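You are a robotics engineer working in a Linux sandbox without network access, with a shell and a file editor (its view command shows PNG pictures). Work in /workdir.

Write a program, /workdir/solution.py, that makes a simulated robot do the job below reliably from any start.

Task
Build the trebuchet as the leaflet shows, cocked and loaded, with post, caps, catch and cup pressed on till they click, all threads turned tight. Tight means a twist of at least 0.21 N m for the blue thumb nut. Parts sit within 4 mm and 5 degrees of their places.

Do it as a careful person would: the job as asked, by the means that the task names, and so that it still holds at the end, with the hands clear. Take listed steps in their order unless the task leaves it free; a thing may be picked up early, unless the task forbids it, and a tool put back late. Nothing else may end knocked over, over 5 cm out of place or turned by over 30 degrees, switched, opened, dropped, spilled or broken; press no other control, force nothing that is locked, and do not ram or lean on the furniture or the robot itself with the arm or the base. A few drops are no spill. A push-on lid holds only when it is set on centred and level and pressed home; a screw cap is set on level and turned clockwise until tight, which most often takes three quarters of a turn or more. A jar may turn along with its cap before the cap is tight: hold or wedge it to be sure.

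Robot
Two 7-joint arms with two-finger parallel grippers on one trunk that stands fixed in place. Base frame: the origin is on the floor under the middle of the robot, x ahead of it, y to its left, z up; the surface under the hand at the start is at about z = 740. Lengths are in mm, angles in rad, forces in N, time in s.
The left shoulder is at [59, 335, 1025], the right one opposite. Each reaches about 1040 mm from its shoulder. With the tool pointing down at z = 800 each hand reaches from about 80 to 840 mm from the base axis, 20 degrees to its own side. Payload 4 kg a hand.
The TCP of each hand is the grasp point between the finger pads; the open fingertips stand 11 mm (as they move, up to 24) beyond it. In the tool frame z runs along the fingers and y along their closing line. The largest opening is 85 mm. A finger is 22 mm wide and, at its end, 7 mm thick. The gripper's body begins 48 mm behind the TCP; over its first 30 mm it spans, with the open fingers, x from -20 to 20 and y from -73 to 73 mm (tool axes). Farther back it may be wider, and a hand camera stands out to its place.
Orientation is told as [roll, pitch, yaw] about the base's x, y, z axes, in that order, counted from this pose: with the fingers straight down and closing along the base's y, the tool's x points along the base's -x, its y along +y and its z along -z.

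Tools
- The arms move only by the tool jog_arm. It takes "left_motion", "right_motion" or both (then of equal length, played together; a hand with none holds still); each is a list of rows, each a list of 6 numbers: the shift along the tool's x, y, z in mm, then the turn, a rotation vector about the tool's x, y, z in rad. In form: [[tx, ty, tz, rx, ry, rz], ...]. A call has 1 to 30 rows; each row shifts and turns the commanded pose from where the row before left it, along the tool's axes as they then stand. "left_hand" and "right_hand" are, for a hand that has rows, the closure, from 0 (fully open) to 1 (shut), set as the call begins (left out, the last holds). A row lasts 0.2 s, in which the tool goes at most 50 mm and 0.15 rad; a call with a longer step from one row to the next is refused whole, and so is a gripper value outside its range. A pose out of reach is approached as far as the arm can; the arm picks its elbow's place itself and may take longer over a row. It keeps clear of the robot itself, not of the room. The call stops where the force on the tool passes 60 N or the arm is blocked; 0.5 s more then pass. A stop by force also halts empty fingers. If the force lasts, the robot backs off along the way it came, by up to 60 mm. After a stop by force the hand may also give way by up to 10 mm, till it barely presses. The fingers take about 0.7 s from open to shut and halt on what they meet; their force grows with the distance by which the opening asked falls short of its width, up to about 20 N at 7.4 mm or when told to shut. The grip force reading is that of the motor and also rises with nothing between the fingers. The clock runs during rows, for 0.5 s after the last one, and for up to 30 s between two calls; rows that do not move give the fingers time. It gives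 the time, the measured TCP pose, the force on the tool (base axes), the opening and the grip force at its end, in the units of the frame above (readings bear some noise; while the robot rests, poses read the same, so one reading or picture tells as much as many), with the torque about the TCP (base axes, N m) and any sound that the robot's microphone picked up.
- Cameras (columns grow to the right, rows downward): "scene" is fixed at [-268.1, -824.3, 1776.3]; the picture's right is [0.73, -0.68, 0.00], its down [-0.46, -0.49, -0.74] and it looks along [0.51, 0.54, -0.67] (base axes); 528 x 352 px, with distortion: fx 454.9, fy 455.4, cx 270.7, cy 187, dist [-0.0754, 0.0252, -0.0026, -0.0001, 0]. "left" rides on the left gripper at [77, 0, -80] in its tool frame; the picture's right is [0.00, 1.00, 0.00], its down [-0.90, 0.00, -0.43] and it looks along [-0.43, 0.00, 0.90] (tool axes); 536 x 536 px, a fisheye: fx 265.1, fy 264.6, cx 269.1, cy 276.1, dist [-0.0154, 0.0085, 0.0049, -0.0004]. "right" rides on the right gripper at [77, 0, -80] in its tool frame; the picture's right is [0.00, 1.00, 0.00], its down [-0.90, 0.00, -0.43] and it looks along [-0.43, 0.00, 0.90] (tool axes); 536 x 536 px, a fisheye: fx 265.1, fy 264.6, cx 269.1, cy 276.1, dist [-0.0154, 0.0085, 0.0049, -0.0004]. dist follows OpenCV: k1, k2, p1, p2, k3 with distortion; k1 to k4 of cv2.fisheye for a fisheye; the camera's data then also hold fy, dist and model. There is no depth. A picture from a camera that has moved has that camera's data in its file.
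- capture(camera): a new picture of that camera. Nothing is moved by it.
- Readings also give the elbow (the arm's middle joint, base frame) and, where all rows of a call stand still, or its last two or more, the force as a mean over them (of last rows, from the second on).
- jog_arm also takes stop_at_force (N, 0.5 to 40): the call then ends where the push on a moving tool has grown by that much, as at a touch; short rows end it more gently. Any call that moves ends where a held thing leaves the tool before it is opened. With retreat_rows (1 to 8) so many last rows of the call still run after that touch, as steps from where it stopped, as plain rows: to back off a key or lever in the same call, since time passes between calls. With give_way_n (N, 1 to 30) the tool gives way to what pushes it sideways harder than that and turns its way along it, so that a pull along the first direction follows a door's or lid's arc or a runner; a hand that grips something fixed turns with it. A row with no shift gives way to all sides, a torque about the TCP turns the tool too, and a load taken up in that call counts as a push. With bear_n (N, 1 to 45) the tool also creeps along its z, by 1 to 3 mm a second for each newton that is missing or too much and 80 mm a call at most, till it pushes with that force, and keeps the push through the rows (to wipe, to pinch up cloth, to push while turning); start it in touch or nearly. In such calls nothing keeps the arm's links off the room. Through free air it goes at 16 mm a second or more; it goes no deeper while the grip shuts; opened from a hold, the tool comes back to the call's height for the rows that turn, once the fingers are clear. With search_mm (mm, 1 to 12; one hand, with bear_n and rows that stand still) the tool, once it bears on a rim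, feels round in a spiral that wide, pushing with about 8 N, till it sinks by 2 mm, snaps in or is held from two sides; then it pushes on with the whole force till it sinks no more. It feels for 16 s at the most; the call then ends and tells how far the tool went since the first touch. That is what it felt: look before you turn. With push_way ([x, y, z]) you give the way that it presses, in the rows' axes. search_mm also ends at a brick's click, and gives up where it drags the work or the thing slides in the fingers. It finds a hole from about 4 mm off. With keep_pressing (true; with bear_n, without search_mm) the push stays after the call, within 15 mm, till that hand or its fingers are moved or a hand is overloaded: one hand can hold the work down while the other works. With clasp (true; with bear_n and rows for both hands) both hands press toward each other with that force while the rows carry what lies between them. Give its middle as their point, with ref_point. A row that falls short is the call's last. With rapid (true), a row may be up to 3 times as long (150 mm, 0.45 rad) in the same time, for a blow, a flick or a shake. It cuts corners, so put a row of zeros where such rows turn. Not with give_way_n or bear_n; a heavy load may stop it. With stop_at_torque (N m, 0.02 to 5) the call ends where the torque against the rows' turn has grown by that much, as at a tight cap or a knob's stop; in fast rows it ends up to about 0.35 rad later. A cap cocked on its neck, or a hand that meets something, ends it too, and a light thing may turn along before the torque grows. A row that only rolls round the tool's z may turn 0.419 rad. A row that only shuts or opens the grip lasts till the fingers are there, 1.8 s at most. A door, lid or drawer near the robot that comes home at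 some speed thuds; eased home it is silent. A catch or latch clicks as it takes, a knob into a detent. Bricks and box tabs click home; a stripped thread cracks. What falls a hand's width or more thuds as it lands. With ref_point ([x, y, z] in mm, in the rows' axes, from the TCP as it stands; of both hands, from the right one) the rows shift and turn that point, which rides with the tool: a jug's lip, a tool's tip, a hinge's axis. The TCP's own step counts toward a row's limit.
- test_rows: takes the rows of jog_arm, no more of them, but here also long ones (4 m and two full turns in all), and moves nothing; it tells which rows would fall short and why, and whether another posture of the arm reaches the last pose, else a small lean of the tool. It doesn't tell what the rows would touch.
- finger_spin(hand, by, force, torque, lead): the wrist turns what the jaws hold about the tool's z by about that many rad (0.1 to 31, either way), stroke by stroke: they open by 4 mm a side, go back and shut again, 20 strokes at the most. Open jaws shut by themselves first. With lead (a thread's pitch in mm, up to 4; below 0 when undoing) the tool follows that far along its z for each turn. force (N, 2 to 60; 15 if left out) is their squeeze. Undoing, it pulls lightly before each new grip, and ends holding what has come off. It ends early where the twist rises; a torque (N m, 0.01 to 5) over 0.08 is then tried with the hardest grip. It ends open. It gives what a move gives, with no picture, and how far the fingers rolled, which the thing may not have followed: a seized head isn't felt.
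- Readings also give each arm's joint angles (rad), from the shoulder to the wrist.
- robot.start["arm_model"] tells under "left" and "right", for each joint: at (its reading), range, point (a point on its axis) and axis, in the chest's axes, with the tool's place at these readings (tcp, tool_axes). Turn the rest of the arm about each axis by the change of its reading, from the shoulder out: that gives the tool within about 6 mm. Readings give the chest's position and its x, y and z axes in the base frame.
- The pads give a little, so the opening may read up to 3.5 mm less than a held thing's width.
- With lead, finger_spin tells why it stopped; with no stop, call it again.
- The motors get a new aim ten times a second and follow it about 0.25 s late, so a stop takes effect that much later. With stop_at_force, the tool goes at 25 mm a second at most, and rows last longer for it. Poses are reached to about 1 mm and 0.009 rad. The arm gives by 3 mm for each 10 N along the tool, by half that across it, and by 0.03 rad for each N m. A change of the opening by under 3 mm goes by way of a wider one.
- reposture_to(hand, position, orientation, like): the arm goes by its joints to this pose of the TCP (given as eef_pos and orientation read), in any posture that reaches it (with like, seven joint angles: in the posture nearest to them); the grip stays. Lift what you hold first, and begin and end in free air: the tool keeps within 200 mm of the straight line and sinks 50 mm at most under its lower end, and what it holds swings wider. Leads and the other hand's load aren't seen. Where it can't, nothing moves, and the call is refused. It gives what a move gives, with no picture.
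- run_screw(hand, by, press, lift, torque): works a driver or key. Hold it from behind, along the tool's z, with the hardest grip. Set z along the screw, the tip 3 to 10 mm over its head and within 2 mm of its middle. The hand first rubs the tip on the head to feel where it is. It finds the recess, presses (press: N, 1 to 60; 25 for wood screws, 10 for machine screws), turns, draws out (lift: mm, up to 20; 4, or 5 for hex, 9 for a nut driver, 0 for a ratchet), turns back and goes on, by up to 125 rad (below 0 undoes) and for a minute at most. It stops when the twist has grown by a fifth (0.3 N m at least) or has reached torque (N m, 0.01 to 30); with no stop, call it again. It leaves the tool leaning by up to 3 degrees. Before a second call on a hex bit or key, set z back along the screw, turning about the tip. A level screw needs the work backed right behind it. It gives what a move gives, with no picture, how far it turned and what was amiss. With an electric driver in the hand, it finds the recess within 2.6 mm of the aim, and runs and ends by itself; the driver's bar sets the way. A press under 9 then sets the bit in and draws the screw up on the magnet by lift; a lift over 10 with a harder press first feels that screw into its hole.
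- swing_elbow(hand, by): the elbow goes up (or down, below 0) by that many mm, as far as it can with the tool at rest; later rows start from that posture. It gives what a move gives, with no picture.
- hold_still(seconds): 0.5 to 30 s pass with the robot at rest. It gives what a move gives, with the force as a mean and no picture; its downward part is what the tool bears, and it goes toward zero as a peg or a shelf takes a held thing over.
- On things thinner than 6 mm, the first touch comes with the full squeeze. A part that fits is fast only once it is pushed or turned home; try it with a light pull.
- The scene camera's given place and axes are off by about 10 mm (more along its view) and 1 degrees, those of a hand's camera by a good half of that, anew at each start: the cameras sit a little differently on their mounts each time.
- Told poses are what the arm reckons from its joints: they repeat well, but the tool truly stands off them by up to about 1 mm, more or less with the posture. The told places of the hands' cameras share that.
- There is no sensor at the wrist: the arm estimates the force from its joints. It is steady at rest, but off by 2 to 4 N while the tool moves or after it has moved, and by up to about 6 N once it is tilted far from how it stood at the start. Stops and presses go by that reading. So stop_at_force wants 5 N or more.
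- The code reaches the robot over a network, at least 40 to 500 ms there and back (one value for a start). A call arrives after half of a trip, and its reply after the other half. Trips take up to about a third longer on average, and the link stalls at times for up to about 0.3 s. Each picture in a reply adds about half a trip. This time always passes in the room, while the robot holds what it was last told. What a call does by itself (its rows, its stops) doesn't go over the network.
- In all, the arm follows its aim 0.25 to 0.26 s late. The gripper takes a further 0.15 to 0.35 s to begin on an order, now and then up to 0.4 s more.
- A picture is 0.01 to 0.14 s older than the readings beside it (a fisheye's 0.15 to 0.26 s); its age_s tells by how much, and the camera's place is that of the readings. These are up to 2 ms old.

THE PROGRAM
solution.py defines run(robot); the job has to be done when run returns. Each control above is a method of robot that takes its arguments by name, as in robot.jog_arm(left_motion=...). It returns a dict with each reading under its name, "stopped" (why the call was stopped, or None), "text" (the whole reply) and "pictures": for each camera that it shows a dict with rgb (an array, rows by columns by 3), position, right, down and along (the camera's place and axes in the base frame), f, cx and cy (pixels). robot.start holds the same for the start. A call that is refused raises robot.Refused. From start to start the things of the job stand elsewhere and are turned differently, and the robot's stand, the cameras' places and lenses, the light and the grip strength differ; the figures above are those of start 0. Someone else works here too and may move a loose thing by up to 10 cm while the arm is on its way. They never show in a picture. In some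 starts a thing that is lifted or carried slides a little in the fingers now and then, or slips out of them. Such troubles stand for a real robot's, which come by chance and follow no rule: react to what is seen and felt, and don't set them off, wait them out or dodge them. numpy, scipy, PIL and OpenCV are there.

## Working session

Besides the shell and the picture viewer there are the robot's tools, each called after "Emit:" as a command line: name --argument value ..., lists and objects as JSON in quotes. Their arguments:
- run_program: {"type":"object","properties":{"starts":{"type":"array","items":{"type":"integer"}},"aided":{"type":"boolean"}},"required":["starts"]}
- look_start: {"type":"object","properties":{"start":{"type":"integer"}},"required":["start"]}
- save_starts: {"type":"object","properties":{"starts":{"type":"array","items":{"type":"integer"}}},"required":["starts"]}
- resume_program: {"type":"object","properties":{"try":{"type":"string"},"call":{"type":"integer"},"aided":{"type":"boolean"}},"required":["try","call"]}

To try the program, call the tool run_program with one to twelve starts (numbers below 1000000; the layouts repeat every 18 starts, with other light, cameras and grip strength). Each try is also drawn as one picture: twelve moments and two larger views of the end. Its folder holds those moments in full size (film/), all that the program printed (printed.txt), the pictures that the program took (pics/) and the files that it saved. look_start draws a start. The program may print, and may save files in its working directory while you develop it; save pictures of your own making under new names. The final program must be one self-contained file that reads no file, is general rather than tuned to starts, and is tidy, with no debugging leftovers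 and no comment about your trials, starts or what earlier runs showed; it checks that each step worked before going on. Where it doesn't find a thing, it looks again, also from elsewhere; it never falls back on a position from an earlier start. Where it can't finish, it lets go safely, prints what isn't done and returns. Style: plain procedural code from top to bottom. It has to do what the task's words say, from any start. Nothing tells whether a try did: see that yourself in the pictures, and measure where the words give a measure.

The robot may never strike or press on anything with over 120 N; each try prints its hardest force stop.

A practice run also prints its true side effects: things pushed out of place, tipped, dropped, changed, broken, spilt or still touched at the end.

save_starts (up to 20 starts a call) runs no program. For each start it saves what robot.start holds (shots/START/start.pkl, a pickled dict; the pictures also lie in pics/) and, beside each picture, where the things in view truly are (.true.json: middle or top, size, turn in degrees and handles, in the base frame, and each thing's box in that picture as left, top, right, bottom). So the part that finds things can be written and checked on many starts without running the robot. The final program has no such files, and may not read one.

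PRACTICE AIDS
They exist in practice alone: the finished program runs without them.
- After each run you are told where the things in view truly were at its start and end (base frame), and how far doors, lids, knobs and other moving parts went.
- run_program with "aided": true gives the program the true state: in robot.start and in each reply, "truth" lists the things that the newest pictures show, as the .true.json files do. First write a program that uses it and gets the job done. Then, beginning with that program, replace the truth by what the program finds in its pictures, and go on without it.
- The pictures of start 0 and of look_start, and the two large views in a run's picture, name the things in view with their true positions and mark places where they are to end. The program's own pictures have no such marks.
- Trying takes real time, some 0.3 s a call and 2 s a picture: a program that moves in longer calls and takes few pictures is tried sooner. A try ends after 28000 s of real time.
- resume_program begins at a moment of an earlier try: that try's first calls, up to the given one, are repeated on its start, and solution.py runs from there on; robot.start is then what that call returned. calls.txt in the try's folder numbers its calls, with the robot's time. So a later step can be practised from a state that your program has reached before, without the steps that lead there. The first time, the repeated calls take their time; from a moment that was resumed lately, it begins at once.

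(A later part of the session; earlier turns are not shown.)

```bash
cd /workdir && cat dev/p1_geo.py dev/p2_shapes.py
```

```text
"""Builds the trebuchet of the leaflet, one hand at a time, from what the two hand cameras show.

Lengths are in mm and angles in rad. A pose is a 4 x 4 matrix; a thing's origin is the middle of its underside.
"""
from contextlib import suppress
from functools import cache

import cv2
import numpy as np
from scipy.spatial.transform import Rotation


# ---------------------------------------------------------------- geometry
def turn(vec):
    return cv2.Rodrigues(np.array(vec, float))[0]


def rx(a):
    return turn([a, 0, 0])


def ry(a):
    return turn([0, a, 0])


def rz(a):
    return turn([0, 0, a])


def frame(R=np.eye(3), p=(0, 0, 0)):
    T = np.eye(4)
    T[:3, :3], T[:3, 3] = R, p
    return T


def shift(x=0.0, y=0.0, z=0.0):
    return frame(p=(x, y, z))


def inv(T):
    return frame(T[:3, :3].T, -T[:3, :3].T @ T[:3, 3])


def apply(T, pts):
    return np.asarray(pts, float) @ T[:3, :3].T + T[:3, 3]


def length(v):
    return np.linalg.norm(v, axis=-1)


def unit(v):
    v = np.asarray(v, float)
    return v / (length(v)[..., None] + 1e-12)


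def wrap(a):
    return (a + np.pi) % (2 * np.pi) - np.pi


def rotvec(R):
    return Rotation.from_matrix(R).as_rotvec()


def nudge(T, d):
    """T turned by d[3:] about its own origin and shifted by d[:3], both in the outer axes."""
    return frame(turn(d[3:]) @ T[:3, :3], T[:3, 3] + d[:3])


def grid(*axes):
    return np.stack(np.meshgrid(*axes, indexing='ij'), -1)


# ---------------------------------------------------------------- shapes
# A shape has points along its edges, rods and balls whose outline depends on the view, and solids (boxes or upright
# cylinders) that hide and collide. Its skin points lie on the solids and its core points inside those that are
# painted in its colour. It is sought by that colour up to the height top.
XZ = frame(rx(np.pi / 2))
YZ = frame(np.array([[0, 0, 1.0], [1, 0, 0], [0, 1, 0]]))
SLOPE = frame(ry(-1.055), (0, 0, 4))


def box(lo, hi, T=np.eye(4)):
    lo, hi = np.array(lo, float), np.array(hi, float)
    return T @ shift(*(lo + hi) / 2), np.abs(hi - lo) / 2, False


def slab(hx, hy, z0, z1, x=0.0, y=0.0):
    return box((x - hx, y - hy, z0), (x + hx, y + hy, z1))


def drum(r, z0, z1, x=0.0, T=np.eye(4)):
    return box((x - r, -r, z0), (x + r, r, z1), T)[:2] + (True,)


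def placed(solids, T):
    return [(T @ S, half, is_round) for S, half, is_round in solids]


def solid_points(solids, gap, inset=None):
    """Points on the solids, or with an inset, in them."""
    out = []
    for S, half, is_round in solids:
        half = half if inset is None else np.maximum(half - inset, 1e-3)
        counts = np.ceil(2 * half / gap - 0.01).astype(int) + 1
        p = grid(*[np.linspace(-1, 1, n) if n > 1 else [0.0] for n in counts]).reshape(-1, 3)
        if inset is None:
            p = p[np.abs(p).max(1) == 1]
        if is_round:
            p[:, :2] *= (np.abs(p[:, :2]).max(1) / (length(p[:, :2]) + 1e-9))[:, None]
        out.append(apply(S, p * half))
    return np.vstack(out)


def depth_in(pts, solids):
    """How deep each point lies in the solids (below 0: how far outside)."""
    best = np.full(len(pts), -np.inf)
    for S, half, is_round in solids:
        p = np.abs((pts - S[:3, 3]) @ S[:3, :3])
        if is_round:
            p[:, :2] = length(p[:, :2])[:, None]
        best = np.maximum(best, (half - p).min(1))
    return best


def shape(lines, solids, rods=(), gap=1.5, top=np.inf, painted=None):
    pts, tan = [np.zeros((0, 3))], [np.zeros((0, 3))]
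    for line in lines:
        for a, b in zip(line[:-1], line[1:]):
            n = max(1, int(length(b - a) / gap + 0.13))
            pts.append(a + np.outer((np.arange(n) + 0.5) / n, b - a))
            tan.append(np.tile(unit(b - a), (n, 1)))
    skin = solid_points(solids, 1.4)
    core = solid_points(painted or solids, 2.5 * gap, 2.5)
    core = np.random.default_rng(0).permutation(core[core[:, 2] < top])[:120]
    return dict(pts=np.vstack(pts), tan=np.vstack(tan), rods=list(rods), solids=solids, skin=skin, core=core, top=top,
                middle=(skin.min(0) + skin.max(0)) / 2, radius=length(np.ptp(skin, axis=0)) / 2,
                long=np.ptp(skin, axis=0).argmax())


def loop(poly, z, T=np.eye(4)):
    return apply(T, [(x, y, z) for x, y in list(poly) + [poly[0]]])


def oblong(hx, hy, x=0.0, y=0.0):
    return [(x - hx, y - hy), (x + hx, y - hy), (x + hx, y + hy), (x - hx, y + hy)]


def circle(r, x=0.0):
    n = max(12, int(r * 4))
    r = r / np.cos(np.pi / n)
    return [(x + r * np.cos(a), r * np.sin(a)) for a in np.arange(n) * 2 * np.pi / n]


def mirrored(half):
    return half + [(-x, z) for x, z in half[::-1]]


def prism(poly, z0, z1, T=np.eye(4)):
    return [loop(poly, z0, T), loop(poly, z1, T)] + [apply(T, [(x, y, z0), (x, y, z1)]) for x, y in poly]


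def slabs_shape(slabs, gap, top=np.inf):
    lines = [line for hx, hy, z0, z1, x, y in slabs for line in prism(oblong(hx, hy, x, y), z0, z1)]
    return shape(lines, [slab(*s) for s in slabs], gap=gap, top=top)


def tower_shape():
    def leg(z):
        return 33.9 - 27.1 * (z - 30) / 101

    lines = prism(mirrored([(59.5, 0), (59.5, 26), (56.5, 29), (leg(29) + 5, 29), (leg(131.4) + 5, 131.4), (13.9, 131.4),
                            (13.9, 160), (5.4, 160), (4.4, 158), (4.4, 146)]), -4.1, 4.1, XZ)
    for z0, z1 in ((29, 75), (84, 131.4)):
        lines += [loop(mirrored([(leg(z0) - 5, z0), (leg(z1) - 5, z1)]), y, XZ) for y in (-4.1, 4.1)]
    solids = [slab(59.5, 4.1, 0, 29), slab(13.9, 4.1, 131.4, 146), slab(18, 4.1, 75, 84)]
    for s in (-1, 1):
        solids += [slab(4.6, 4.1, 146, 160, s * 9.3), drum(2.6, 29, 48, s * 51.2),
                   box((-4.8, -4.1, 0), (4.8, 4.1, 106), frame(ry(-s * 0.262), (s * 33.9, 0, 30)))]
        lines.append(loop(circle(1.8, s * 51.2), 48))
    return shape(lines, solids, [((s * 51.2, 0, 29), (s * 51.2, 0, 46), 2.55) for s in (-1, 1)], gap=2.0)


def post_shape():
    lines = prism(mirrored([(8, 0), (8, 131.4), (15.5, 131.4), (15.5, 154.5), (10.2, 154.5), (9.2, 152.5), (9.2, 145)]),
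                  -8, 8, YZ)
    return shape(lines, [slab(8, 8, 0, 131.4), slab(8, 15.5, 131.4, 145)]
                 + [slab(8, 2.9, 145, 154.5, 0, y) for y in (-12.6, 12.6)])


def arm_shape():
    axle = shift(-65, 0, 4.6) @ XZ
    lines = [np.array([(-140.3, y, z), (140.3, y, z)]) for y in (-8.1, 8.1) for z in (0, 9.2)]
    lines += [np.array([(x, -8.1, 4.6), (x, 8.1, 4.6)]) for x in (-144.3, 144.3)]
    lines += [loop(circle(r, x), z) for r, x, z in
              ((13.65, -130, 12.3), (3.5, -130, 55), (4, -130, 12.3), (3, 135.3, 18.4), (3.7, 135.3, 9.2))]
    lines += [loop(circle(r), s * y, axle) for r, y in ((3.7, 46.8), (4.8, 28.7)) for s in (-1, 1)]
    solids = [slab(143.3, 8.1, 0, 9.2), drum(3.7, -46.8, 46.8, 0, axle), drum(4.8, -28.7, 28.7, 0, axle),
              drum(13.65, 9.2, 12.3, -130), drum(4, 9.2, 54.5, -130), drum(3.7, 9.2, 17.4, 135.3)]
    rods = [((-130, 0, 12.3), (-130, 0, 54), 4), ((135.3, 0, 9.2), (135.3, 0, 17.4), 3.7)]
    rods += [((-65, s * y0, 4.6), (-65, s * y1, 4.6), r) for s in (-1, 1)
             for y0, y1, r in ((8.1, 28.7, 4.8), (28.7, 46.8, 3.7))]
    return shape(lines, solids, rods, gap=2.0, painted=[slab(128, 8.1, 0, 9.2, 14)])


def saddle_lines(hx, hy, notch, notch_top, top, T):
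    """Edges of a hollow cover with a notch in its two broad sides."""
    poly = mirrored([(notch, notch_top), (notch, 0), (hx, 0), (hx, top)])
    return [loop(poly, y, T) for y in (-hy, hy)] + [apply(T, [(x, z, -hy), (x, z, hy)]) for x in (-hx, hx) for z in (0, top)]


def round_shape(rims, r, z0, z1, foot=()):
    return shape([loop(circle(q), z) for q, z in rims + [(r, z0), (r, z1)]], [drum(r, z0, z1), *foot],
                 [((0, 0, z0), (0, 0, z1), r)])


SHAPES = dict(
    base=slabs_shape([(169.7, 64.7, 3, 15.3, 0, 0), (12.3, 12.3, 15.3, 37, 95, 0)]
                     + [(64.3, 8.2, 15.3, 39.2, -50, y) for y in (-35, 35)]
                     + [(18.7, 29.5, 15.3, 24.3, x, 0) for x in (-146.3, 146.3)], 4.0, 15),
    rack=slabs_shape([(89.7, 70, 0, 10, 15, 0), (15, 15, 10, 30, 88, 0)]
                     + [(63.5, 11, 10, 26, 0, y) for y in (-35, 35)], 4.0, 10),
    rest=slabs_shape([(6, 25, 0, 12, x, 0) for x in (-100, 100)] + [(94, 6, 0, 3, 0, 0)], 2.0),
    block=slabs_shape([(14.7, 24.7, 0, 29.7, 0, 0)], 1.5),
    tower=tower_shape(),
    tie=shape(prism(oblong(43.8, 6.85), 0, 9.2) + [loop(circle(3.6, x), z) for x in (-35, 35) for z in (0, 9.2)],
              [slab(43.8, 6.85, 0, 9.2)]),
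    post=post_shape(),
    arm=arm_shape(),
    catch=shape(saddle_lines(18.7, 11.25, 10.2, 11, 14.7, YZ) + prism(oblong(2.6, 11.6), 14.7, 28.6),
                [slab(11.25, 18.7, 0, 14.7), slab(2.6, 11.6, 14.7, 28.6)]),
    cap=shape(saddle_lines(17.2, 7.1, 6, 10.9, 14.8, XZ), [slab(17.2, 7.1, 0, 14.8)]),
    disc=round_shape([(5.1, 0), (5.1, 9)], 19.5, 0, 9),
    nut=round_shape([(4.4, 0), (8.25, 0.6), (4.2, 14.3)], 14.55, 3.9, 14.3, [drum(8.25, 0, 3.9)]),
    cup=round_shape([(20.8, 28.5)], 24.3, 11, 28.5, [drum(15, 0, 11)]),
    ball=shape([], [drum(r, 26 - z, 26 + z) for r, z in ((25.2, 5), (23, 11), (19, 17), (13, 22), (3, 25.8))],
               [((0, 0, 26), (0, 0, 26), 25.8)]),
    ring=shape([loop(circle(r), 4) for r in (20, 12)], [drum(20, 0, 8)]),
    leaflet=shape([apply(SLOPE, [(150, -210, 0), (0, -210, 0), (0, 210, 0), (150, 210, 0)])],
                  [box((0, -210, -8), (330, 210, 0), SLOPE)], gap=6.0, top=62),
)


def symmetries(kind, *turns):
    """All the ways of turning a thing about its middle that these turns give, each leaving it as it was."""
    group = [np.eye(3)]
    for R in group:
        group += [R @ S for S in turns if all(np.abs(R @ S - Q).max() > 0.01 for Q in group)]
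    middle = np.array([0, 0, SHAPES[kind]['middle'][2]])
    return np.array([frame(R, middle - R @ middle) for R in group])


HALF, ROUND, FLIP = rz(np.pi), rz(np.pi / 12), rx(np.pi)
ALIKE = {kind: symmetries(kind, *turns) for kind, turns in dict(
    base=[], rack=[], rest=[HALF], leaflet=[], arm=[], tower=[HALF], post=[HALF], catch=[HALF], cap=[HALF], tie=[HALF, FLIP],
    block=[HALF, ry(np.pi / 2)], disc=[ROUND, FLIP], nut=[ROUND], ring=[ROUND], cup=[ROUND], ball=[ROUND]).items()}
```

```bash
cd /workdir && cat dev/p3_vision.py
```

```text
# ---------------------------------------------------------------- the hand
TABLE = 740.0
DOWN = np.diag([-1.0, 1.0, -1.0])
MOUNT = frame(ry(-np.radians(25.5)) @ rz(np.pi / 2), (77, 0, -80))


def tip_reach(opening):
    """How far the fingertips stand beyond the TCP."""
    return np.sqrt(57.5 ** 2 - (opening / 2 - 5.7) ** 2) - 33


def finger_solids(opening, grow=0.0):
    w, tip, solids = opening / 2, tip_reach(opening), []
    for s in (-1, 1):
        for half, y0, y1, z0, z1 in ((11, w, w + 7.5, tip - 37.5, tip), (8, w + 7, w + 14, tip - 40, tip - 6),
                                     (17, w + 1, w + 32, tip - 52, tip - 37), (17, 6 + w / 2, w + 42, -62, tip - 50),
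                                     (17, 6, 67 + w / 4.7, -92, -58)):
            solids.append(box((-half - grow, s * (y0 - grow), z0), (half + grow, s * (y1 + grow), z1 + grow)))
    return solids + [slab(20 + grow, 43, -104, -48 + grow)]


# ---------------------------------------------------------------- pictures
def pixels(view, pts):
    """Where the fisheye picture shows points of the base frame."""
    p = (pts - view['cam'][:3, 3]) @ view['cam'][:3, :3]
    r = np.hypot(p[..., 0], p[..., 1]) + 1e-9
    t = np.minimum(np.arctan2(r, p[..., 2]), 1.5)
    k, t2 = view['dist'], t * t
    s = t * (1 + t2 * (k[0] + t2 * (k[1] + t2 * (k[2] + t2 * k[3])))) / r
    return np.stack([view['f'] * s * p[..., 0] + view['cx'], view['fy'] * s * p[..., 1] + view['cy']], -1)


def rays(view, uv):
    """The directions, in the base frame, in which these places of the picture lie."""
    q = (uv - (view['cx'], view['cy'])) / (view['f'], view['fy'])
    t = np.linspace(0, 1.6, 200)
    t = np.interp(length(q), t * np.polyval(np.r_[view['dist'][3::-1], 1], t * t), t)[..., None]
    return np.concatenate([unit(q) * np.sin(t), np.cos(t)], -1) @ view['cam'][:3, :3].T


def in_picture(view, uv):
    return (np.abs(uv - 267.5).max(-1) < 262) & (length(uv - (view['cx'], view['cy'])) < 295)


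def sample(image, uv, how=cv2.INTER_LINEAR):
    flat = uv.reshape(-1, 2).astype(np.float32)
    pad = np.zeros((512 - len(flat) % 512, 2), np.float32)
    got = cv2.remap(image, np.vstack([flat, pad]).reshape(-1, 512, 2), None, how)
    return got.reshape(-1, *image.shape[2:])[:len(flat)].reshape(uv.shape[:-1] + image.shape[2:])


def hidden(pts, eye, solids, slack=0.3):
    """Which of the points a solid hides from the eye."""
    out = np.zeros(len(pts), bool)
    for S, half, is_round in solids:
        p, e = (pts - S[:3, 3]) @ S[:3, :3], (eye - S[:3, 3]) @ S[:3, :3]
        d, half = e - p + 1e-9, half - slack
        a, b = (-half - p) / d, (half - p) / d
        t0, t1 = np.maximum(np.minimum(a, b).max(1), 0), np.minimum(np.maximum(a, b).min(1), 1)
        hit = t0 < t1
        if is_round:
            t = np.clip(-(p[:, :2] * d[:, :2]).sum(1) / (d[:, :2] ** 2).sum(1), t0, t1)
            hit &= length(p[:, :2] + t[:, None] * d[:, :2]) < half[0]
        out |= hit
    return out


def in_the_way(solids, eye, point, radius):
    """Those solids that may hide something within the radius of the point."""
    way, far = unit(point - eye), length(point - eye)
    near = []
    for solid in solids:
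        to = solid[0][:3, 3] - eye
        if length(to - way * np.clip(to @ way, 0, far)) < radius + length(solid[1]):
            near.append(solid)
    return near


def make_view(picture, tool, opening, mount):
    soft = cv2.GaussianBlur(picture['rgb'].astype(np.float32), (0, 0), 0.7)
    view = {key: picture[key] for key in ('f', 'fy', 'cx', 'cy', 'dist')}
    view.update(tool=tool, cam=tool @ mount, soft=soft)
    view['fingers'] = placed(finger_solids(opening, 1.0), tool)
    view['gx'], view['gy'] = (cv2.Sobel(soft, cv2.CV_32F, dx, 1 - dx, ksize=1, scale=0.5) for dx in (1, 0))
    view['grain'] = max(0.5, float(np.median(length(view['gx'][100:350, 100:430]))))
    return view


# ---------------------------------------------------------------- fitting shapes to edges
def outline(form, eye):
    """Edge points of a shape and their directions, with rods and balls as the eye (in the shape's axes) sees them."""
    pts, tan = [form['pts']], [form['tan']]
    for a, b, r in form['rods']:
        a, b = np.array(a, float), np.array(b, float)
        if length(b - a) == 0:
            far, to = length(eye - a), unit(eye - a)
            u, w = unit(np.cross(to, [0.3, 0.5, 0.1])), np.arange(90)[:, None] * 2 * np.pi / 90
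            out = np.cos(w) * u + np.sin(w) * np.cross(to, u)
            pts.append(a + to * r * r / far + out * r * np.sqrt(max(0, 1 - (r / far) ** 2)))
            tan.append(np.cross(to, out))
            continue
        axis, n = unit(b - a), max(2, int(length(b - a) / 1.5))
        to = (eye - a) - axis * ((eye - a) @ axis)
        c = r / (length(to) + 1e-9)
        for side in (-1, 1) if c < 0.9 else ():
            out = unit(to) * c + side * np.sqrt(1 - c * c) * np.cross(axis, unit(to))
            pts.append(a + r * out + np.outer((np.arange(n) + 0.5) / n, b - a))
            tan.append(np.tile(axis, (n, 1)))
    return np.vstack(pts), np.vstack(tan)


def find_edges(view, uv, normal, reach):
    """For each point, how far along its normal the picture's edge lies, and how plain that edge is (0 to 1)."""
    s = np.arange(-np.ceil(reach * 2) - 1, np.ceil(reach * 2) + 2) * 0.5
    line = uv[:, None] + s[None, :, None] * normal[:, None]
    lines = line + np.array([-1, 0, 1])[:, None, None, None] * normal[:, None, ::-1] * (1, -1)
    gx, gy = (sample(view[key], lines, cv2.INTER_CUBIC).mean(0) for key in ('gx', 'gy'))
    g = gx * normal[:, None, :1] + gy * normal[:, None, 1:]
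    g = np.maximum(g @ view['change'], 0) if 'change' in view else length(g)
    a, b, c = g[:, :-2], g[:, 1:-1], g[:, 2:]
    score = np.where((b >= a) & (b > c), b * np.exp(-(s[1:-1] / reach) ** 2), 0)
    rows, i = np.arange(len(uv)), score.argmax(1)
    a, b, c = a[rows, i], b[rows, i], c[rows, i]
    off = s[1 + i] + np.clip(0.25 * (a - c) / (a - 2 * b + c - 1e-9), -0.5, 0.5)
    return off, np.clip((b / view['grain'] - 1.5) / 3, 0, 1) * (score[rows, i] > 0)


def measure(view, form, T, others, reach):
    """The visible edge points of a shape at T, the pixels they move by per mm, their misfit and its weight."""
    eye = view['cam'][:3, 3]
    pts, tan = outline(form, apply(inv(T), eye))
    pts, tan = apply(T, pts), tan @ T[:3, :3].T
    uv = pixels(view, pts)
    along = pixels(view, pts + 0.5 * tan) - uv
    ok = in_picture(view, uv) & (length(along) > 0.08)
    ok[ok] = ~hidden(pts[ok], eye, placed(form['solids'], T) + others)
    pts, uv, normal = pts[ok], uv[ok], unit(along[ok][:, ::-1] * (1, -1))
    slope = ((pixels(view, pts + 0.1 * np.eye(3)[:, None]) - uv) * normal).sum(2).T * 10
    return (pts, slope) + find_edges(view, uv, normal, reach)


def sharpness(view, form, T, others, way):
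    """How well those edges of a shape at T lie on the picture's that would show a shift along the way."""
    others = in_the_way(others + view['fingers'], view['cam'][:3, 3], apply(T, form['middle']), form['radius'])
    _, slope, misfit, weight = measure(view, form, T, others, 2.5)
    telling = (slope @ way) ** 2
    return (telling * weight * np.exp(-(misfit / 1.5) ** 2)).sum() / (telling.sum() + 1e-9)


def solve(J, misfit, weight, stiffness, drift, reach):
    """Robust least squares for the step that takes up the misfits, held by a prior from which it has drifted so far."""
    step = np.zeros(J.shape[1])
    for scale in (reach,) + (max(0.35, reach / 4),) * 4:
        w = weight / (1 + ((misfit - J @ step) / scale) ** 2) / max(0.5, reach / 3) ** 2
        step = np.linalg.solve(J.T @ (J * w[:, None]) + stiffness, J.T @ (w * misfit) - stiffness @ drift)
    return step


def fit(views, form, T, sigma, others, reaches=(6, 4, 2.5, 1.5, 1.5), axes=None):
    """The pose near T at which the shape's edges lie on the pictures' edges, and the share of them that do.

    sigma says how far it may well be off: three shifts and three turns, along and about the given axes. A long
    thing's sides also fit when it is shifted or reversed, so the edges that run across it have to fit too."""
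    axes = frame(p=apply(T, form['middle'])) if axes is None else axes
    R, body = axes[:3, :3], inv(axes) @ T
    stiffness, drift = np.diag(1 / np.array(sigma, float) ** 2), np.zeros(6)
    blockers = [in_the_way(others + v['fingers'], v['cam'][:3, 3], apply(T, form['middle']), form['radius'] + 10)
                for v in views]
    for reach in reaches:
        got = [measure(v, form, T, b, reach) for v, b in zip(views, blockers)]
        pts, slope, misfit, weight = (np.concatenate(column) for column in zip(*got))
        if len(pts) < 12:
            return T, 0.0
        J = np.c_[slope @ R, np.cross(pts - apply(axes, drift[:3]), slope) @ R]
        step = solve(J, misfit, weight, stiffness, drift, reach)
        drift = drift + step
        T = axes @ frame(turn(drift[3:]), drift[:3]) @ body
    good, across = weight * (np.abs(misfit - J @ step) < 0.75), (unit(slope) @ T[:3, form['long']]) ** 2
    return T, min(good.mean(), 2 * (across @ good + 5 * good.mean()) / (across.sum() + 5))


def calibrate(views, base):
    """From one camera's pictures of the base: the edges' support, how the camera truly sits, and where the base is.

    The first rounds go by the plate's rim alone, where wood turns to blue."""
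    rim = shape([loop(oblong(169.7, 64.7), 15.3)], SHAPES['base']['solids'][:1], gap=4.0)
    sigma = np.array([20, 20, 0.01, 1e-5, 1e-5, 0.1] + [8] * 3 + [0.012] * 3)
    drift, start, mount = np.zeros(12), base, MOUNT
    for reach in (24, 16, 10, 6, 5, 4, 3, 2, 1.5, 1.5):
        rows = []
        for view in views:
            R, view = view['tool'][:3, :3], dict(view, cam=view['tool'] @ mount)
            if reach > 5:
                view['change'] = np.array([0.7, 0, -0.7])
            pts, slope, misfit, weight = measure(view, rim if reach > 5 else SHAPES['base'], base, view['fingers'], reach)
            rows.append((np.c_[slope, np.cross(pts - base[:3, 3], slope), -slope @ R,
                               -np.cross(pts - view['cam'][:3, 3], slope) @ R], misfit, weight))
        J, misfit, weight = (np.concatenate(column) for column in zip(*rows))
        step = solve(J, misfit, weight, np.diag(1 / sigma ** 2), drift, reach)
        drift = drift + step
        base, mount = nudge(start, drift[:6]), nudge(MOUNT, drift[6:])
    return float(np.mean(weight * (np.abs(misfit - J @ step) < 0.75))), mount, base
```

```bash
cd /workdir && cat dev/p4_find.py
```

```text
# ---------------------------------------------------------------- finding things
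# Samples of each colour as log(red / green), log(blue / green) and log(brightness), all relative to the table's.
COLOURS = dict(
    table=[(0, 0, 0.2), (0, 0.02, -0.25)],
    grey=[(0.16, -0.13, -0.25), (0.18, -0.15, 0.2), (0.19, -0.17, 0.65)],
    dark=[(-0.02, 0.05, -0.95), (0.13, -0.1, -0.9), (0.15, -0.12, -1.5)],
    sage=[(0.07, -0.17, -0.6), (0.11, -0.22, -0.2), (0.13, -0.21, 0.25)],
    cream=[(0.25, -0.32, -0.05), (0.22, -0.28, 0.5)],
    wood=[(0.36, -0.47, 0.3), (0.42, -0.52, -0.3), (0.5, -0.6, 0.1)],
    teal=[(-0.55, -0.23, -0.6), (-0.55, -0.23, 0), (-0.22, -0.2, 0.2)],
    purple=[(0.42, 0, 0.3), (0.55, 0.1, -0.5), (0.8, 0.25, -0.3)],
    red=[(0.7, -0.18, 0.1), (1.2, -0.27, -0.4)],
    orange=[(0.75, -0.65, 0.2), (0.83, -1.0, -0.2)],
    yellow=[(0.3, -0.75, 0.4), (0.35, -1.2, 0)],
    blue=[(0.06, 0.12, 0.35), (-0.1, 0.2, 0.3), (-0.22, 0.32, -0.2), (-0.25, 0.4, -0.7)],
)
NAMES = list(COLOURS)


def tones(rgb, table):
    log = np.log((rgb + 6) / (table + 6)).astype(np.float32)
    return np.stack([log[..., 0] - log[..., 1], log[..., 2] - log[..., 1], log.mean(-1)], -1)


def classify(tone):
    """The number of the nearest colour."""
    scale = np.array([1, 1, 0.22], np.float32)
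    samples = np.array([s for name in NAMES for s in COLOURS[name]], np.float32) * scale
    number = np.array([i for i, name in enumerate(NAMES) for _ in COLOURS[name]], np.uint8)
    return number[((samples ** 2).sum(1) - 2 * (tone * scale) @ samples.T).argmin(-1)]


def table_colour(views):
    """The table's colour in one camera's pictures: the bluest part of the work area and what is like it."""
    pts = grid(np.arange(300, 850, 10.0), np.arange(-500, 500, 10.0), [TABLE]).reshape(-1, 3)
    rgb = np.vstack([sample(v['soft'], uv[in_picture(v, uv)]) for v in views for uv in [pixels(v, pts)]])
    tone = tones(rgb, np.zeros(3))
    blueness = tone[:, 1] - 0.3 * np.abs(tone[:, 0] + tone[:, 1])
    table = np.median(rgb[blueness > np.percentile(blueness, 85)], 0)
    for _ in range(2):
        table = np.median(rgb[classify(tones(rgb, table)) == 0], 0)
    return table


def misses(view, solids, slack):
    """A picture of where the lens shows the scene and the line of sight passes the solids by."""
    uv, eye = grid(np.arange(134) * 4 + 1.5, np.arange(134) * 4 + 1.5)[..., ::-1].reshape(-1, 2), view['cam'][:3, 3]
    free = in_picture(view, uv) & ~hidden(eye + 3000 * rays(view, uv), eye, solids, slack)
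    return np.kron(free.reshape(134, 134), np.ones((4, 4), np.uint8))


def labels(view):
    """The picture as colour numbers counted from 1, with 0 where the hand or the lens's rim hides the scene."""
    if 'labels' not in view:
        clear = misses(view, view['fingers'], -2)
        some, table = view['soft'][2::4, 2::4][clear[2::4, 2::4] > 0], view['table']
        blue = some[classify(tones(some, table)) == 0]
        if len(blue) > 600:
            table = np.median(blue, 0)
        view['labels'] = (classify(tones(view['soft'], table)) + 1) * clear
    return view['labels']


# For each kind: its colours, and the turns that take it from upright to the other ways in which it can lie.
ON_SIDE, ON_END = rx(np.pi / 2), ry(np.pi / 2)
LOOKS = dict(
    base=('wood', []), rack=('wood cream', []), rest=('wood cream', []), leaflet=('cream grey', []),
    ring=('dark grey', []), ball=('orange', []),
    arm=('teal', [FLIP]), tower=('cream', [ON_SIDE]), post=('sage', [ON_END, ON_SIDE]), tie=('teal', [ON_END, ON_SIDE]),
    catch=('red', [ON_END, ON_SIDE, ry(2.13), rx(2.04)]), cap=('purple', [ON_END, ON_SIDE, FLIP]),
    block=('grey dark', [ON_SIDE]), disc=('grey cream', [ON_SIDE]),
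    nut=('blue', [ON_SIDE, FLIP]), cup=('yellow', [ON_SIDE, FLIP]))
# Turns that change a thing so little that only its edges tell.
TWINS = dict(post=frame(rz(np.pi / 2)), nut=frame(FLIP, (0, 0, 14.3)))
PROPS = [(np.eye(3), z) for z in (12, 22)] + [(R(a), 0) for R in (rx, ry) for a in (-0.7, -0.3, 0.3, 0.7)]
LAYERS = np.array([3, 7, 12, 17, 23, 30, 38, 47, 60, 80, 100, 120, 140, 153])
CELL = 3.0
FLAT, LEANING = (5, 5, 0.02, 2e-4, 2e-4, 0.15), (3, 3, 0.3, 0.04, 0.04, 0.05)
FREE, SEATED = (5, 5, 2, 0.06, 0.06, 0.15), (1.5, 1.5, 0.05, 0.003, 0.003, 0.03)


def middle(thing):
    return apply(thing['T'], SHAPES[thing['kind']]['middle'])


def solids_of(things):
    return [solid for t in things for solid in placed(SHAPES[t['kind']]['solids'], t['T'])]


def others_than(job, thing):
    return [t for t in job['things'] if t is not thing and t['T'] is not None]


def ground(things, xy):
    """The height of what a loose thing would lie on at these places: the table, or the plate of the base or rack."""
    z = np.full(xy.shape[:-1], TABLE)
    for t in things:
        if t['kind'] in ('base', 'rack'):
            S, half, _ = solids_of([t])[0]
            z[np.all(np.abs((xy - S[:2, 3]) @ S[:2, :2]) < half[:2], -1)] = S[2, 3] + half[2]
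    return z


def lowest(kind, T):
    return apply(T, SHAPES[kind]['skin'])[:, 2].min()


def lying(kind, R):
    """The pose of a thing so turned, with its lowest point at height 0 and its middle over the origin."""
    return frame(R, np.r_[-(R @ SHAPES[kind]['middle'])[:2], -lowest(kind, frame(R)) if kind != 'base' else 0])


def turn_between(kind, A, B):
    """The least angle between two poses of a thing, given its symmetries."""
    trace = np.einsum('ij,sji->s', A[:3, :3].T @ B[:3, :3], ALIKE[kind][:, :3, :3]).max()
    return np.arccos(np.clip((trace - 1) / 2, -1, 1))


def coloured(label, kind):
    return np.isin(label, [NAMES.index(name) + 1 for name in LOOKS[kind][0].split()])


def evidence(view, kind, things, top):
    """Two pictures: where the view shows the kind's colours, and where it tells anything at all.

    It doesn't where known things stand, nor beyond the table's top if the room has those colours too."""
    seen, wanted = (labels(view) > 0).astype(np.uint8), coloured(labels(view), kind)
    room = seen * misses(view, [top], 0)
    if (wanted * room).sum() > 0.1 * room.sum():
        seen -= room
    for t in [t for t in things if t['kind'] != 'ring']:
        for solid in solids_of([t])[t['kind'] in ('base', 'rack'):]:
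            pts = solid_points([solid], max(8, solid[1].max() / 4))
            ahead = (pts - view['cam'][:3, 3]) @ view['cam'][:3, 2] > 20
            if ahead.any():
                cv2.fillConvexPoly(seen, cv2.convexHull(pixels(view, pts[ahead]).round().astype(np.int32)), 0)
    return np.dstack([wanted * seen, seen]).astype(np.float32)


def share(views, proofs, pts, prior=0.2):
    """The share of the views, the nearer counting more, that show the wanted colour at each point."""
    total = np.zeros(pts.shape[:-1] + (2,)) + (0.05 * prior, 0.05)
    for view, proof in zip(views, proofs):
        total += sample(proof, pixels(view, pts)) * (9e4 / ((pts - view['cam'][:3, 3]) ** 2).sum(-1))[..., None]
    return total[..., 0] / total[..., 1]


def table_top(views):
    """The table's top as a solid: the bounds of the largest blue patch at its height."""
    pts = grid(np.arange(100, 1300, 4.0), np.arange(-1000, 1000, 4.0), [TABLE])[:, :, 0]
    blue = share(views, [np.dstack([labels(v) == 1, labels(v) > 0]).astype(np.float32) for v in views], pts) > 0.5
    _, patches, stats, _ = cv2.connectedComponentsWithStats(cv2.erode(blue.astype(np.uint8), np.ones((3, 3))))
    pts = pts[patches == 1 + stats[1:, cv2.CC_STAT_AREA].argmax()]
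    return box(pts.min(0) - (2, 2, 1), pts.max(0) + (2, 2, 0))


def template(kind, T):
    """Points of the search layers in a thing at T and just round it, as (x, y, layer), and the weight of each."""
    form, rng = SHAPES[kind], np.random.default_rng(0)
    skin = apply(T, form['skin'])
    gap = max(1.5, form['radius'] / 45)
    layers = np.flatnonzero((LAYERS < min(skin[:, 2].max(), form['top'])) & (LAYERS > skin[:, 2].min()))
    cells = grid(*[np.arange(skin[:, i].min() - 12, skin[:, i].max() + 12, gap) for i in (0, 1)], layers).reshape(-1, 3)
    depth = depth_in(np.c_[cells[:, :2], LAYERS[cells[:, 2].astype(int)]], placed(form['solids'], T))
    inside = rng.permutation(cells[depth > 1.2])[:90]
    around = rng.permutation(cells[(depth < -3) & (depth > -7 - gap)])[:70]
    return np.vstack([inside, around]), np.r_[np.ones(len(inside)) / len(inside), -0.6 * np.ones(len(around)) / len(around)]


def guesses(kind, views, proofs, things, rests, centre, reach):
    """Poses round the centre at which the kind's colours fill its shape and end there, the likeliest first."""
    radius = SHAPES[kind]['radius']
    cell = CELL if radius < 100 else 1.5 * CELL
    rim = int((radius + 20) / cell)
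    half = (np.array(reach) / cell).astype(int)
    xy = centre[:2] + cell * grid(*[np.arange(-n - rim, n + rim + 1) for n in half])
    floor, shares, found = ground(things, xy), {}, []
    for rest in rests:
        cells, weights = template(kind, rest)
        for k in set(cells[:, 2].astype(int)) - set(shares):
            shares[k] = share(views, proofs, np.dstack([xy, floor + LAYERS[k]])).astype(np.float32)
        tried = []
        for yaw in np.linspace(0, 2 * np.pi, 24 * int(np.ceil(radius / 40)), endpoint=False):
            T = frame(rz(yaw)) @ rest
            if any(turn_between(kind, T, U) < 0.01 for U in tried):
                continue
            tried.append(T)
            score = np.zeros(2 * half + 1, np.float32)
            for (i, j), k, w in zip((cells[:, :2] @ rz(yaw)[:2, :2].T / cell + rim).round().astype(int), cells[:, 2], weights):
                score += np.float32(w) * shares[int(k)][i:i + score.shape[0], j:j + score.shape[1]]
            for _ in range(4):
                i, j = np.unravel_index(score.argmax(), score.shape)
                found.append((score[i, j], shift(*xy[i + rim, j + rim], floor[i + rim, j + rim]) @ T))
                score[max(0, i - 6):i + 7, max(0, j - 6):j + 7] = -1
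    found.sort(key=lambda f: -f[0])
    kept, centre = [], SHAPES[kind]['middle']
    for score, T in found:
        if score > max(0.12, 0.45 * found[0][0]) and len(kept) < 10 and not any(
                length(apply(T, centre) - apply(U, centre)) < 0.4 * radius and turn_between(kind, T, U) < 0.6 for U in kept):
            kept.append(T)
    return kept


def best_views(views, kind, T, blockers, count):
    """The views that show the most of a thing at T, the largest."""
    pts = apply(T, SHAPES[kind]['core'][:30])

    def worth(view):
        eye = view['cam'][:3, 3]
        near = in_the_way(blockers + view['fingers'], eye, pts.mean(0), SHAPES[kind]['radius'])
        return np.mean(in_picture(view, pixels(view, pts)) & ~hidden(pts, eye, near)) / length(pts.mean(0) - eye)

    ranked = sorted([(worth(view), i) for i, view in enumerate(views)], reverse=True)
    return [views[i] for w, i in ranked[:count] if w > 0.4 * ranked[0][0]]


def likeness(views, kind, T, blockers, support):
    """The edges' support times the share of the thing that has its colours.

    Plain edges make up for glare. A thing that would be nearly all hidden counts for little."""
    pts, right, seen = apply(T, SHAPES[kind]['core']), 0, 1
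    for view in views:
        eye, label = view['cam'][:3, 3], sample(labels(view), pixels(view, pts), cv2.INTER_NEAREST)
        label = label[(label > 0) & ~hidden(pts, eye, in_the_way(blockers, eye, pts.mean(0), SHAPES[kind]['radius']))]
        right, seen = right + coloured(label, kind).sum(), seen + len(label)
    return support * np.clip(2 * support - 0.9, right / (seen + 2), 1) * min(1, 4 * seen / len(pts))


def merit(found):
    return found[1]


def judge(job, thing, views, seeds, sigma):
    """Fits a thing from each of the seeds. Gives the best pose, or None, and how well that fits (0 to 1).

    It can't be where another of its kind is, behind the leaflet or sunk into the table."""
    kind, blockers = thing['kind'], solids_of(others_than(job, thing))
    form, taken = SHAPES[kind], solids_of([t for t in others_than(job, thing) if t['kind'] == kind])
    taken += [box((0, -210, -120), (330, 210, 0), t['T'] @ SLOPE) for t in others_than(job, thing) if t['kind'] == 'leaflet']
    floor = min([TABLE] + [lowest(kind, T) for T in seeds])

    def attempt(T):
        use = best_views(views, kind, T, blockers, 5)
        if not use:
            return None, 0.0
        T, support = fit(use, form, T, sigma, blockers)
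        if np.mean(depth_in(apply(T, form['core']), taken) > 0) > 0.15:
            return None, 0.0
        return T, likeness(use, kind, T, blockers, support) * np.clip(1.2 - (floor - lowest(kind, T)) / 5, 0, 1)

    ranked = sorted([attempt(T) for T in seeds] + [(None, 0.0)], key=merit, reverse=True)
    best, wide = ranked[0], np.abs(form['skin'][:, :2]).max()
    for T, quality in ranked[:2]:
        for _ in range(2 * (0.1 < quality < 0.8 and quality > 0.6 * best[1])):
            axes = frame(p=apply(T, form['middle']))
            near = [axes @ frame(rz(s * 6 / wide)) @ inv(axes) @ T for s in (-1, 1) if len(ALIKE[kind]) < 20]
            near += [T @ shift(s * by) for s in (-1, 1) for by in (5, 13, 21) if by < max(6, wide / 4)]
            U, better = max(map(attempt, near), key=merit)
            if better < quality + 0.02:
                break
            T, quality = U, better
        best = max(best, (T, quality), key=merit)
    return best


def find(job, thing, views, centre, reach, tumbled=False, props=((np.eye(3), 0),)):
    """Seeks a thing by its colours within reach of the centre, as judge does from seeds.

    The props are slants and heights by which something under it may have raised it."""
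    kind, things = thing['kind'], others_than(job, thing)
    rests = [shift(z=z) @ lying(kind, slant @ R) for R in [np.eye(3)] + LOOKS[kind][1] * tumbled for slant, z in props]
    if kind == 'arm':
        rests = [shift(z=12.5) @ lying(kind, np.eye(3))] + rests * tumbled
    seeds = guesses(kind, views, [evidence(view, kind, things, job['top']) for view in views], things, rests, centre, reach)
    if kind == 'leaflet':
        seeds = [T for T in seeds if T[0, 0] > 0.7]
    if tumbled and kind in TWINS:
        seeds += [T @ TWINS[kind] for T in seeds]
    level, quality = judge(job, thing, views, seeds, FLAT)
    if len(views) > 1 and (tumbled or kind == 'arm'):
        T, better = judge(job, thing, views, seeds, FREE)
        if better > quality + 0.06:
            return T, better
    return level, quality


def plainness(view, T, blockers):
    """How plain the view shows those walls of a cap at T that should be closed, plus the support of its edges."""
    eye, rolls = view['cam'][:3, 3], [T @ shift(z=7.4) @ frame(rx(k * np.pi / 2)) for k in range(4)]
    facing = max(rolls, key=lambda C: C[:3, 2] @ (eye - C[:3, 3]))
    face = apply(facing, grid(np.arange(-14.5, 15), np.arange(-5, 5.5), [7.3])[:, :, 0])
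    tone = np.log(sample(view['soft'], pixels(view, face)) + 10)
    busy = np.clip(np.hypot(*map(length, np.gradient(tone, axis=(0, 1)))) / 0.09 - 0.55, 0, 1).ravel()
    seen = ~hidden(face.reshape(-1, 3), eye, blockers + view['fingers'])
    x, _, z = apply(inv(T), face.reshape(-1, 3)).T
    wall = (z > 1) & ((np.abs(x) > 8) | (z > 12))
    return 0.5 * fit([view], SHAPES['cap'], T, FLAT, blockers)[1] - np.mean(np.where(wall, busy, 0.25) * seen)


def roll_of_cap(views, T, blockers):
    """A cap has the same outline on each of its four long faces. Gives the pose in which its closed walls look plain."""
    poses = [T @ shift(z=7.4) @ frame(rx(k * np.pi / 2)) @ shift(z=-7.4) for k in range(4)]
    return poses[np.argmax([sum(plainness(view, U, blockers) for view in views) + 0.03 * (U is poses[0]) for U in poses])]
```

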